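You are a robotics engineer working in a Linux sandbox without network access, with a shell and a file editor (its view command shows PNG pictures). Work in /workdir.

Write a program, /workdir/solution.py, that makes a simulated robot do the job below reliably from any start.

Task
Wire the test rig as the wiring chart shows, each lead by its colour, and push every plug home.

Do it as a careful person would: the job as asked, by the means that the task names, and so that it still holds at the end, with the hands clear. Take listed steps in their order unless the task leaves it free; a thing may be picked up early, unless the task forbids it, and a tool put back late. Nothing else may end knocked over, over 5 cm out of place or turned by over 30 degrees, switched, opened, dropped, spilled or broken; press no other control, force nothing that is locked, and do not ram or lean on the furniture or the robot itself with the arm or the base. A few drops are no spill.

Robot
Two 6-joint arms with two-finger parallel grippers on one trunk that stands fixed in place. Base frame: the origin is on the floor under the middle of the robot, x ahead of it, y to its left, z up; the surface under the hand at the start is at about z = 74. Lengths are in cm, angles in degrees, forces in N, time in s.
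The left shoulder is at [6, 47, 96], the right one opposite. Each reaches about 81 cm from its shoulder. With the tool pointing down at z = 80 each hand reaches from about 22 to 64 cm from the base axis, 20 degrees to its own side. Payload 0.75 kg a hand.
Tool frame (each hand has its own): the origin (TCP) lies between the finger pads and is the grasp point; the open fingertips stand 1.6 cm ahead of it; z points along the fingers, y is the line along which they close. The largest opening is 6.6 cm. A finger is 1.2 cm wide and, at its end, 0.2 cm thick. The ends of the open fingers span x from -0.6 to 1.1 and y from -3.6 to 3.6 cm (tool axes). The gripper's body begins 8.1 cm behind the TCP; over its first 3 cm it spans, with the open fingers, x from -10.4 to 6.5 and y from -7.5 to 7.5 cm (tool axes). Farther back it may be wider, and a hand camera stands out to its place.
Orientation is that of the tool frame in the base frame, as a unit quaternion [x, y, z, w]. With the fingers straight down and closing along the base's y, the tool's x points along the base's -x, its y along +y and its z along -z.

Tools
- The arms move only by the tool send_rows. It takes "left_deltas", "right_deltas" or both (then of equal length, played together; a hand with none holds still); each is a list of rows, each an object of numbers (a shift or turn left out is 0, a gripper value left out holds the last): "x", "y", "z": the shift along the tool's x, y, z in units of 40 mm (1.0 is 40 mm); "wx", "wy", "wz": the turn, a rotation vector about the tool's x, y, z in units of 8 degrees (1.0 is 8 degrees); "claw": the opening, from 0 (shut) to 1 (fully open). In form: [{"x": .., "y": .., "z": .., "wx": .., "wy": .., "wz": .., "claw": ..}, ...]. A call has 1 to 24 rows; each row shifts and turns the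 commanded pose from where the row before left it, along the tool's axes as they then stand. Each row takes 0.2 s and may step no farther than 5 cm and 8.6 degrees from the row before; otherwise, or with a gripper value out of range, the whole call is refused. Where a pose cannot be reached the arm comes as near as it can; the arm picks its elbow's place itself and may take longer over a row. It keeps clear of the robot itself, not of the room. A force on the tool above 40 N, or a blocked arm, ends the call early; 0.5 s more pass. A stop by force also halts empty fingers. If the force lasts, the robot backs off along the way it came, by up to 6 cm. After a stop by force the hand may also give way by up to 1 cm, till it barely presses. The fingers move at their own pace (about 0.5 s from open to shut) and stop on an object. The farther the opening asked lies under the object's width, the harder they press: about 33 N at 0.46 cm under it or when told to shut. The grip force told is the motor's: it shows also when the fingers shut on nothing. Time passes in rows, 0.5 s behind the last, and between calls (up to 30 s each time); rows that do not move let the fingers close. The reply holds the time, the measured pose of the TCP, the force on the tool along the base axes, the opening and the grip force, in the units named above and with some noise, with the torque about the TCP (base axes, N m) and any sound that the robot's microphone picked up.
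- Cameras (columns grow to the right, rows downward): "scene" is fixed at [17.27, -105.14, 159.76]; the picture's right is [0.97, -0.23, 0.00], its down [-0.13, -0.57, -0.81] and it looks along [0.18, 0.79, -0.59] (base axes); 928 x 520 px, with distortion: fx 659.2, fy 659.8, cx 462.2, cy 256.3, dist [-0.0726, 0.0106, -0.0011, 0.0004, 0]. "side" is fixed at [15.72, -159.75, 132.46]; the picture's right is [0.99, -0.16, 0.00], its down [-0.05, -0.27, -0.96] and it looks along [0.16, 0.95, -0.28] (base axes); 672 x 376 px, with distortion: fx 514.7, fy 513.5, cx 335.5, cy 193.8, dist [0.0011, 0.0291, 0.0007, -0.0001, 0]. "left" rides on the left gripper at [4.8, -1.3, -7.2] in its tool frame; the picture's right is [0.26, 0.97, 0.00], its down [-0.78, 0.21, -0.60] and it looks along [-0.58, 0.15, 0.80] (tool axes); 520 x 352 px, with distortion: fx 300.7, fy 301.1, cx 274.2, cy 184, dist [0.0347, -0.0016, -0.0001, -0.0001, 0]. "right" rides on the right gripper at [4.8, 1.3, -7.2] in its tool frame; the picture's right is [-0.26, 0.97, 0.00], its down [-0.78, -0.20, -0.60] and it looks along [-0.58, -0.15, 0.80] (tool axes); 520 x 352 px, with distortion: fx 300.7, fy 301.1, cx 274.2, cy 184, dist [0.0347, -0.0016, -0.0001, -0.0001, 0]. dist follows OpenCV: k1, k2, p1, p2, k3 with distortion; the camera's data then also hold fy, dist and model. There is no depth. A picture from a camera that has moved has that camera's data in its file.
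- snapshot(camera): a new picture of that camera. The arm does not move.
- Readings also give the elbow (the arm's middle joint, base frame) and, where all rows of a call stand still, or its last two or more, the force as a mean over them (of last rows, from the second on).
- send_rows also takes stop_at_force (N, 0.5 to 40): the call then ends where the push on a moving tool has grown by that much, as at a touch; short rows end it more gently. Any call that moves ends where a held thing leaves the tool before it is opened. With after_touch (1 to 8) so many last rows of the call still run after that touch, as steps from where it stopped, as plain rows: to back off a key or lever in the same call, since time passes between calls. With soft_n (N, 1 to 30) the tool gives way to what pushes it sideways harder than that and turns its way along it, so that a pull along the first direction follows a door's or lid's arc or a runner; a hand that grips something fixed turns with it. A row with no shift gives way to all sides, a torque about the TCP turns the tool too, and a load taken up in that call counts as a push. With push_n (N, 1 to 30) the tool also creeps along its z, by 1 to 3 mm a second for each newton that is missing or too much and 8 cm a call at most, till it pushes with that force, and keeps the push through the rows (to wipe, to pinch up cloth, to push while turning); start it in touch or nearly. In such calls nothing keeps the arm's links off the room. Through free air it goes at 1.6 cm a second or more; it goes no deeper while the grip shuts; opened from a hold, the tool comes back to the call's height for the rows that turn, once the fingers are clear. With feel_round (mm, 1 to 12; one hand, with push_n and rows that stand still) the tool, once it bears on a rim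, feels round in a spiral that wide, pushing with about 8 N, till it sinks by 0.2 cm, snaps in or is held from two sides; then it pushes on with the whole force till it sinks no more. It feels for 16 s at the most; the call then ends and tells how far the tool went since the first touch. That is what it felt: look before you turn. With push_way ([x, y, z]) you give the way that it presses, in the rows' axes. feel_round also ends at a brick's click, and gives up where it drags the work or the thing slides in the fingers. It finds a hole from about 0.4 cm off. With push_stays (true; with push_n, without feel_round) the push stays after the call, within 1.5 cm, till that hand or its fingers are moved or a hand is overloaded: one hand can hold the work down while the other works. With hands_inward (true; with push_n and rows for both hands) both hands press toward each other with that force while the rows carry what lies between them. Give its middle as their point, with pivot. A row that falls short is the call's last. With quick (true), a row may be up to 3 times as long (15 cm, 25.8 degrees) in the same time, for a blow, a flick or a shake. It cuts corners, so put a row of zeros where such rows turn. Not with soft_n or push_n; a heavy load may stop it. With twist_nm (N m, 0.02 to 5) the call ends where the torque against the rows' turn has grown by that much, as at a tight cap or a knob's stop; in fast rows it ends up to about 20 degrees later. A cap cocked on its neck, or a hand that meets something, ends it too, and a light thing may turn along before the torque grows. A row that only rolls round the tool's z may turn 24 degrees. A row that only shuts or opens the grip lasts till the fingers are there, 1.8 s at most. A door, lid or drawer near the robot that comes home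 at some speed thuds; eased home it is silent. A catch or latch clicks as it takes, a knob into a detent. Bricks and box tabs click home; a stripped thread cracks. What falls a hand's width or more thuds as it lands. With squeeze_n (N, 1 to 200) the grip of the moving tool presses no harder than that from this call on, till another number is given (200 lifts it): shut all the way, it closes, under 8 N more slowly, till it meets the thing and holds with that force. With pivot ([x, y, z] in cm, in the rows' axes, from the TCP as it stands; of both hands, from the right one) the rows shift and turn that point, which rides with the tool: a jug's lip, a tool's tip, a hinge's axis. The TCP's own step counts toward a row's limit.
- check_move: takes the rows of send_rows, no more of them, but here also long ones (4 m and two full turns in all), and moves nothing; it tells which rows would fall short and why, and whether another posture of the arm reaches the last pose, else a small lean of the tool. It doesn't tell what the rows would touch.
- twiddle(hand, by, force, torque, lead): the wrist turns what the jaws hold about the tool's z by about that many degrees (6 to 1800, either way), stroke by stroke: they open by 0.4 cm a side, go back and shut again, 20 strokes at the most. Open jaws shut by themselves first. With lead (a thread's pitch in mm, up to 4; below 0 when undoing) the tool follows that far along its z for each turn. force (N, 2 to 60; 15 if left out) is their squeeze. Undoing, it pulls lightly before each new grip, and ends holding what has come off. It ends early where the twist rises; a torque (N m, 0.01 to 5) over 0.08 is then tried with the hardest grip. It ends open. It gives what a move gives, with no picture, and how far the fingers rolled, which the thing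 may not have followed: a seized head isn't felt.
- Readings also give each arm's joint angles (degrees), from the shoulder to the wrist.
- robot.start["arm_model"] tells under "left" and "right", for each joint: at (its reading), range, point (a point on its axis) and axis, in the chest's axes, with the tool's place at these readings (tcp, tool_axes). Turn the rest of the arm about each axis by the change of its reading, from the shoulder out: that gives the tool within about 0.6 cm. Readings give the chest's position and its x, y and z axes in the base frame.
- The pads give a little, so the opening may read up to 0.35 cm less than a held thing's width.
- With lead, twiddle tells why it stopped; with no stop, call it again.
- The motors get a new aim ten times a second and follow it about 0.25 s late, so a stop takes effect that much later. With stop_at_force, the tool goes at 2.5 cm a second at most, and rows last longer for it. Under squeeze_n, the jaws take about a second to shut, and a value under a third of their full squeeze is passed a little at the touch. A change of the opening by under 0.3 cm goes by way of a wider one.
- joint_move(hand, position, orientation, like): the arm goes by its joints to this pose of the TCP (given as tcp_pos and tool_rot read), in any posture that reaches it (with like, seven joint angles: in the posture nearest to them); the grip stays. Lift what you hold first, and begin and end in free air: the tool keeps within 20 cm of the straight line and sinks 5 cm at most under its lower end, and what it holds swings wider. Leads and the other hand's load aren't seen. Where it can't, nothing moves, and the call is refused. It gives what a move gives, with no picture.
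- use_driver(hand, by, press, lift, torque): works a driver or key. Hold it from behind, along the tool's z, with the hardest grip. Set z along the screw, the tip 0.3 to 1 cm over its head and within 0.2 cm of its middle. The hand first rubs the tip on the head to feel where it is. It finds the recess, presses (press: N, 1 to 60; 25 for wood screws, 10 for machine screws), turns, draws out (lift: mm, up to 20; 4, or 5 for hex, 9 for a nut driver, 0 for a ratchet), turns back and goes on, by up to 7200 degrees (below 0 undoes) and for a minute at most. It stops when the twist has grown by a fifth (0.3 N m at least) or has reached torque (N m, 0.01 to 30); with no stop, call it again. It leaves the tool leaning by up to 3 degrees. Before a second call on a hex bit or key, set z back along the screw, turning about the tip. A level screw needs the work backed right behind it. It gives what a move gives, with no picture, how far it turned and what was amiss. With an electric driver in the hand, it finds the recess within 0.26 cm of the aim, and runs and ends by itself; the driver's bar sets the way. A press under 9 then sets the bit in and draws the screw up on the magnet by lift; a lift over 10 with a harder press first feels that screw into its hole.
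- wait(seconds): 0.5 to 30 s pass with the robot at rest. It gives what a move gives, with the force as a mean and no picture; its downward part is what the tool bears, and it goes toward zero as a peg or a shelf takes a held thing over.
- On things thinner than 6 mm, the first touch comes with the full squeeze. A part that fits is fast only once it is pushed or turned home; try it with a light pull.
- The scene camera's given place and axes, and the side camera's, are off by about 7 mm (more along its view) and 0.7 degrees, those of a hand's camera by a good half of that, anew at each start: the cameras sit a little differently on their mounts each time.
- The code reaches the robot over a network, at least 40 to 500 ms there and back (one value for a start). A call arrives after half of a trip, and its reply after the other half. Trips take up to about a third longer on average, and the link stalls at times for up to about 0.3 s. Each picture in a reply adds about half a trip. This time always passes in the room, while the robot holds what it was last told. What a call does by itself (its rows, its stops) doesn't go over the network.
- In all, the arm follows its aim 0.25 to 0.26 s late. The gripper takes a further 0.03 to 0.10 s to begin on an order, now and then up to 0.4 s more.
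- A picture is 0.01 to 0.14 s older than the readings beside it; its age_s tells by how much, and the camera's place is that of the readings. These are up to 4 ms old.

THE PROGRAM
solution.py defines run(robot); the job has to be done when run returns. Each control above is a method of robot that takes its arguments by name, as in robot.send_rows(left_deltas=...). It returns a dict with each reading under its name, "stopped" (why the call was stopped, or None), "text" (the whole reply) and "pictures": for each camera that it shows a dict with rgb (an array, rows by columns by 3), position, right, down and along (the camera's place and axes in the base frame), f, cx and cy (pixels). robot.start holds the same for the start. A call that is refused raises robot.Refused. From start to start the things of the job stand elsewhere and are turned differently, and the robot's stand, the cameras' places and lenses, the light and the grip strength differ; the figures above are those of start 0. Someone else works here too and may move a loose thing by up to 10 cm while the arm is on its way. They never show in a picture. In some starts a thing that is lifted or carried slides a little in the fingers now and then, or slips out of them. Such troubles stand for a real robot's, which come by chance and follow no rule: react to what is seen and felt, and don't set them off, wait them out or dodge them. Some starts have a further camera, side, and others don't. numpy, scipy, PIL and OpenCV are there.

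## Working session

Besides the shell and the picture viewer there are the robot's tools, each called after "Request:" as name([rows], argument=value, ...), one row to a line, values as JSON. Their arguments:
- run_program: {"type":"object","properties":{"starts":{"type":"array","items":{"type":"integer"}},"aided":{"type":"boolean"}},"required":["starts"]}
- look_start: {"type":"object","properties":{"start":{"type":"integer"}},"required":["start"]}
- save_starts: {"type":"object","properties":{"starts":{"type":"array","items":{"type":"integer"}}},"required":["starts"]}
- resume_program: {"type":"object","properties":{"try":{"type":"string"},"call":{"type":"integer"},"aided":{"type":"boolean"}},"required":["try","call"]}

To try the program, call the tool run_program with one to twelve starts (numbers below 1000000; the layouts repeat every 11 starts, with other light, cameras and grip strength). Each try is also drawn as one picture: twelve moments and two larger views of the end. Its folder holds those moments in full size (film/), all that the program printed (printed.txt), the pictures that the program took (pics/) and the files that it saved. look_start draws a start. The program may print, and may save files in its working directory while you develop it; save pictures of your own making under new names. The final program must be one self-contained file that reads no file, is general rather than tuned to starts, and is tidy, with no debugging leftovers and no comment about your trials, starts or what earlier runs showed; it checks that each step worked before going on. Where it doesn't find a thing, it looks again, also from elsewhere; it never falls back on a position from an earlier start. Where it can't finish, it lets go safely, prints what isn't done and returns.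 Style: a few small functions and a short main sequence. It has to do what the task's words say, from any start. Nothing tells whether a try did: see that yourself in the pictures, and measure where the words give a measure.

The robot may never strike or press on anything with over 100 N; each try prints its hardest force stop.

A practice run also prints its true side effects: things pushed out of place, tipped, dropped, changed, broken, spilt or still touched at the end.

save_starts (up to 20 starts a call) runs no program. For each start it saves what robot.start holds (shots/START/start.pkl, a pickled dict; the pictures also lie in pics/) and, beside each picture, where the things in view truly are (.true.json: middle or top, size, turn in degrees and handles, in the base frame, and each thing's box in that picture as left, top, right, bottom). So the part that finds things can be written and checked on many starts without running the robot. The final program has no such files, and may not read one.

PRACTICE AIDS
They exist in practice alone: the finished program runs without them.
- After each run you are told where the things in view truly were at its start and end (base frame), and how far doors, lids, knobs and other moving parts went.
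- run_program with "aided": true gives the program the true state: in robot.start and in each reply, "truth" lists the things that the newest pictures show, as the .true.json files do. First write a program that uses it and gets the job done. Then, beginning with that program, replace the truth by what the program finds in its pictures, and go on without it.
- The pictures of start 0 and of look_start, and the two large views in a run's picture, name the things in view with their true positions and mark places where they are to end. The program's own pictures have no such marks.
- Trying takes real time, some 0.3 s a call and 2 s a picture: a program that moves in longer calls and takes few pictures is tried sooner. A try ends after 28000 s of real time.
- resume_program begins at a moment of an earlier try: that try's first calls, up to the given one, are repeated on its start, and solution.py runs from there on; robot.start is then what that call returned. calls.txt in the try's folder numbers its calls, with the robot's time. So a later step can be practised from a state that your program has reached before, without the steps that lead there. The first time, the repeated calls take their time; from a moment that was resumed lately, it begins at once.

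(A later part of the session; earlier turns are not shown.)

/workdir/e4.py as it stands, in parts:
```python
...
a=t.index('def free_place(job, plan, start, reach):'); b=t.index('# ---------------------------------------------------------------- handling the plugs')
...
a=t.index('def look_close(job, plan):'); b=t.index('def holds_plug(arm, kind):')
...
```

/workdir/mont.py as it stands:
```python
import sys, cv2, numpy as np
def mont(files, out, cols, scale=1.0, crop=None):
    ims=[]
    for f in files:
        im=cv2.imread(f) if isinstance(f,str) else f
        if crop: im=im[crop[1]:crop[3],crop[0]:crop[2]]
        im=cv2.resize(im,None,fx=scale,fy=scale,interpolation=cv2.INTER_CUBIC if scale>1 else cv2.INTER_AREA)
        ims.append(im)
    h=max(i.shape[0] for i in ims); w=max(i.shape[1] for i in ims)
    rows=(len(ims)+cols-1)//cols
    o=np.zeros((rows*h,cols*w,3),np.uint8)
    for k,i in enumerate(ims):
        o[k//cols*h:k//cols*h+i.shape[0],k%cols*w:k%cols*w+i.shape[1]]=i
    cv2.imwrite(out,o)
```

View /workdir/v/a.png

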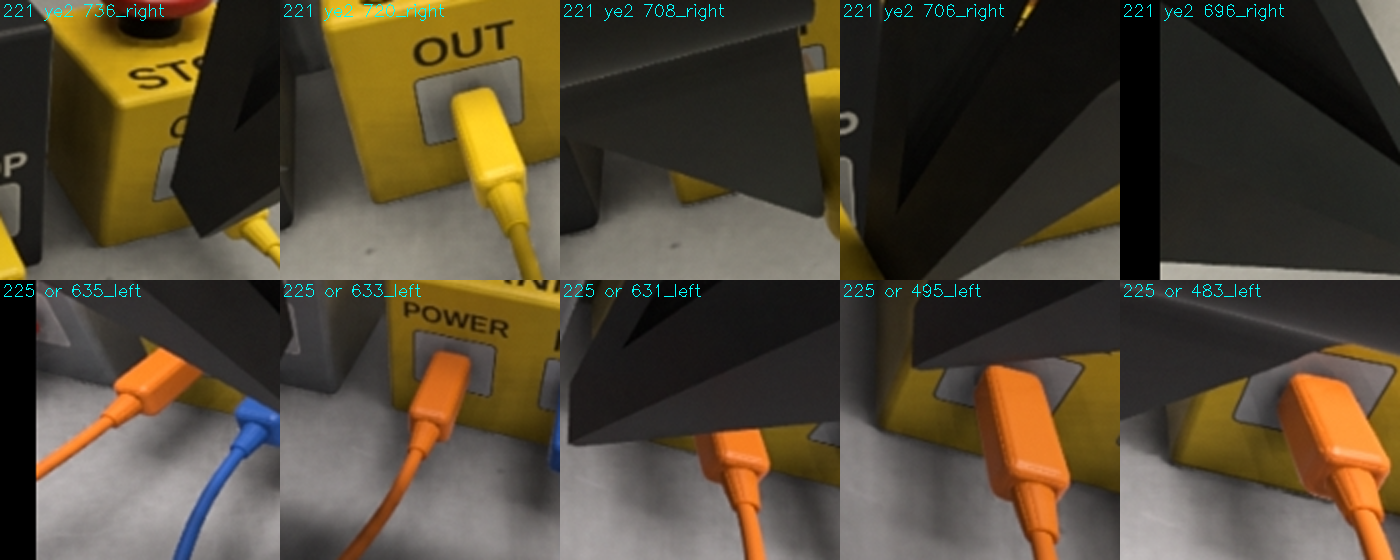

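```bash
cd /workdir && cmp solution.py runs/032_start231/solution.py && echo "same as run"; grep -n -i -E "open\(|pickle|imread|imwrite|truth|np\.load|np\.save|debug|todo|start [0-9]|run [0-9]|trial|earlier|#" solution.py | head -60; echo ---; grep -n "print(" solution.py; echo ---; sed -n 1,30p solution.py; echo ...; tail -75 solution.py
```

```text
same as run
19:# The make of the rig: each device's middle, width, height with its knobs, face colour and kinds of socket.
36:# The make of the plugs: the body's width and height, the nose's length, the hole's width and height.
47:# The middle and half the width of each lead's range of hues.
54:# ---------------------------------------------------------------- geometry
131:# ---------------------------------------------------------------- pictures
133:# Edge points with their tangents, outward directions, expected change of colour and weights.
221:        def misfit(trial):
222:            return ((view.pixels(guess @ nudge(trial), outline.points) - found) * normals).sum(1)
234:# ---------------------------------------------------------------- the fingers
268:# ---------------------------------------------------------------- the rig
324:    trials = np.random.default_rng(0).multivariate_normal(np.zeros(6), covariance, count)
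326:    for trial in trials:
327:        frame = guess @ nudge(trial)
339:# ---------------------------------------------------------------- colours
391:# ---------------------------------------------------------------- the chart
447:# ---------------------------------------------------------------- the plugs
674:# ---------------------------------------------------------------- the arms
677:# How far a joint's command leads it when it moves, and how far each N cm of load bends it.
680:# What a hand has to learn: its joints' offsets, its camera's mount and where the rig stands.
722:    # Kinematics
793:    # Motion
856:    # Looking
867:            slope = derivative(lambda trial: step_between(measured, predict(trial)), estimate)
896:        slope = derivative(lambda trial: step_between(guess, predict(trial)), self.calibration)
907:            trials = int(min(3 * widening * doubt, 200))
908:            starts = [guess] if widening * doubt < 3 else rig_guesses(view, guess, allowed, trials)
937:# ---------------------------------------------------------------- what is known
1121:# ---------------------------------------------------------------- getting to know the place
1181:# ---------------------------------------------------------------- grips
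1183:# A grip's place along the lead, the tool's lean, and whether the hand faces the plug's nose.
1352:# ---------------------------------------------------------------- how the leads lie
1354:# Places on the table for a plug, the best first; the point about which its cable swings, and how far it reaches.
1356:# Two leads that cross, and how far along the line of each that is.
1498:# ---------------------------------------------------------------- the order of work
1500:# Where a lead's left and right plug lie, in y alone.
1628:# ---------------------------------------------------------------- planning
1630:# A clean grip takes no other cable along; a direct one takes the plug right into its socket.
1631:# A plan with a goal only lays the plug there, out of another lead's way.
1633:# The moves that remain to lay a lead aside, each an end and its y, and how many more tries that is worth.
1805:# ---------------------------------------------------------------- handling the plugs
---
1033:                print(f"The plug has come out of {socket.name}")
2127:                print(f"Trouble with the {arm.side} hand: {mishap}")
2144:        print("Trouble:", mishap)
2224:        print("Stopped:", mishap)
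2229:            print("Not wired:", socket.name)
---
"""Wires the test rig as its wiring chart shows.

Each hand calibrates itself against the rig's sockets, so all work is planned in the rig's
frame: the origin is on the table under the controller's middle socket, x points into the
sockets, y to the left and z up. Lengths are in cm. Poses are 4x4 matrices. A plug's frame
sits in the middle of its body, with x towards its nose.
"""
from collections import Counter, namedtuple
from copy import copy
from functools import cache
from itertools import combinations, product

import cv2
import numpy as np
from scipy.spatial.transform import Rotation

TABLE_Z, TIME_LIMIT = 74.0, 3600

# The make of the rig: each device's middle, width, height with its knobs, face colour and kinds of socket.
GREY, YELLOW, WHITE = (115, 118, 120), (205, 165, 20), (205, 203, 198)
BLACK, BLUE, STEEL = (42, 43, 47), (28, 75, 150), (150, 152, 156)
DEVICES = [
    ("SUPPLY", 37.96, 9.47, 7.47, GREY, ("dc", "dc")),
    ("SCANNER", 26.45, 9.18, 9.7, YELLOW, ("dc", "net")),
    ("CAMERA", 16.70, 5.86, 9.7, WHITE, ("usb",)),
    ("CONTROLLER", 0.0, 23.0, 8.12, BLACK, ("dc", "net", "usb", "usb", "net")),
    ("FORCE", -16.70, 5.85, 6.25, BLUE, ("usb",)),
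    ("DRIVE", -26.41, 9.08, 10.0, BLACK, ("net", "jack")),
    ("STOP", -36.32, 6.30, 9.7, YELLOW, ("jack",)),
]
...
    snaps = job.heard("snap")
    if plan and not carefully(job, carry_out, plan):
        job.setbacks.update({plan.plug.colour: 0.3, (plan.plug.colour, round(plan.grip.along / 3)): 1.2})
        if job.heard("snap") > snaps:
            job.done.add(plan.socket)


def wire_up(job):
    """Works through the plugs, looking for those that go missing, ever less choosily."""
    searches, missing = [(0, 0.42), (0, 0.42), (20, 0.35), (-20, 0.28), (10, 0.2)], len(job.unseen())
    for _ in range(90):
        if not job.open_sockets() or max(arm.reply["time_s"] for arm in job.arms) > TIME_LIMIT:
            return
        if job.plugs and len(job.unseen()) > missing:
            carefully(job, search)
        if not job.under_way():
            carefully(job, catch_up)
        plan = best_plan(job)
        while not plan and searches:
            turned, job.least_quality = searches.pop(0)
            job.plugs = []
            carefully(job, survey, posts(job), turned)
            carefully(job, catch_up)
            plan = best_plan(job)
            for socket in [] if plan else job.unseen():
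                carefully(job, reel_in, socket)
                plan = best_plan(job)
        if not plan:
            return
        missing, pops = len(job.unseen()), job.heard("pop")
        if not carefully(job, attempt, plan):
            job.setbacks[plan.plug.colour] += 0.3
        if job.heard("pop") > pops:
            inspect(job)


def measure_gap(job, socket):
    """Looks at a seated plug, from other sides if need be, until it shows how far it stands out."""
    arm = nearer_first(job, socket.y + 0.1)[0]
    for aside, yaw in ((-2.2, 0), (0, 25), (0, -25)):
        if socket in job.done and socket not in job.gaps:
            job.go(arm, aimed((-1.5, socket.y + aside, SOCKET_Z), yaw, 14, (-4, 0, 10)))
            job.look(arm)


def inspect(job):
    """Measures how each plug sits and presses home any that isn't seen to be so; tells whether all were."""
    for socket in SOCKETS:
        carefully(job, measure_gap, socket)
    gaps = {socket: job.gaps.get(socket, 0.25) for socket in SOCKETS if socket in job.done}
    loose = [socket for socket, gap in gaps.items() if gap > (0.3 if job.setbacks[socket] else 0.16)]
    for socket in loose:
        job.setbacks[socket] += 1
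        carefully(job, press_home, socket, gaps[socket])
    return not loose and not job.open_sockets()


def run(robot):
    """Calibrates, reads the chart, wires and inspects the rig, and takes the hands clear."""
    job = Job(robot)
    try:
        for arm in job.arms:
            calibrate(job, arm)
        job.wiring = read_chart(job)
        for _ in range(4):
            wire_up(job)
            if inspect(job):
                break
    except Mishap as mishap:
        print("Stopped:", mishap)
    for arm in job.arms:
        carefully(job, Job.park, arm)
    for socket in SOCKETS:
        if socket not in job.done:
            print("Not wired:", socket.name)
```

```bash
cd /workdir && ls runs/032_start222/pics/*_right.png | wc -l; python - <<'E'
import glob,os,cv2,json
from mont import mont
fs=sorted(glob.glob('runs/032_start222/pics/*_right.png'),key=lambda f:int(os.path.basename(f).split('_')[0]))
print([int(os.path.basename(f).split('_')[0]) for f in fs])
E
```

```text
88
[0, 15, 18, 20, 23, 25, 29, 31, 34, 36, 39, 41, 44, 97, 100, 114, 116, 130, 133, 135, 137, 139, 142, 144, 153, 156, 169, 171, 174, 181, 194, 196, 199, 201, 203, 205, 208, 210, 224, 226, 228, 231, 240, 254, 256, 269, 275, 286, 288, 290, 304, 306, 309, 311, 313, 315, 372, 375, 533, 536, 538, 550, 552, 554, 556, 593, 620, 622, 681, 683, 692, 713, 715, 717, 724, 736, 738, 740, 743, 751, 764, 766, 768, 777, 792, 804, 806, 808]
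```

```bash
cd /workdir && python - <<'E'
import glob,os,cv2,json
from mont import mont
fs=sorted(glob.glob('runs/032_start222/pics/*_right.png'),key=lambda f:int(os.path.basename(f).split('_')[0]))
fs=[f for f in fs if 97<=int(os.path.basename(f).split('_')[0])<=315]
out=[]
for f in fs:
    im=cv2.imread(f)[::-1,::-1].copy(); cv2.putText(im,os.path.basename(f)[:-10],(4,36),0,1.3,(0,255,255),3); out.append(im)
mont(out,'v/a.png',7,0.42)
E
```

```text
(no output)
```

View /workdir/v/a.png

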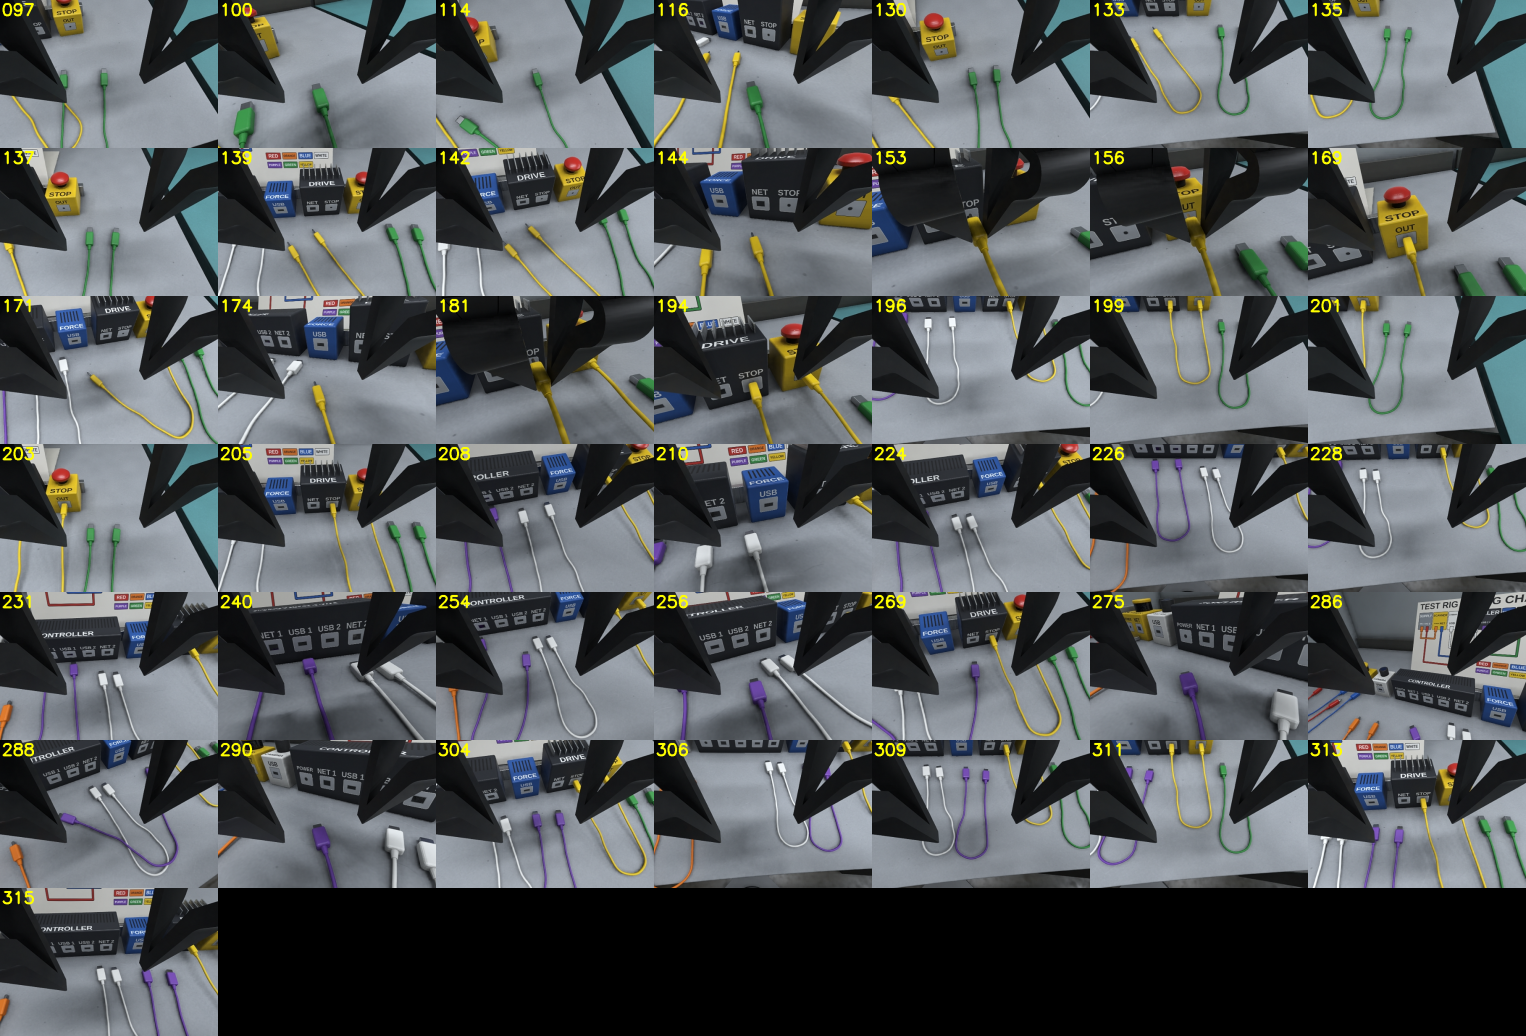

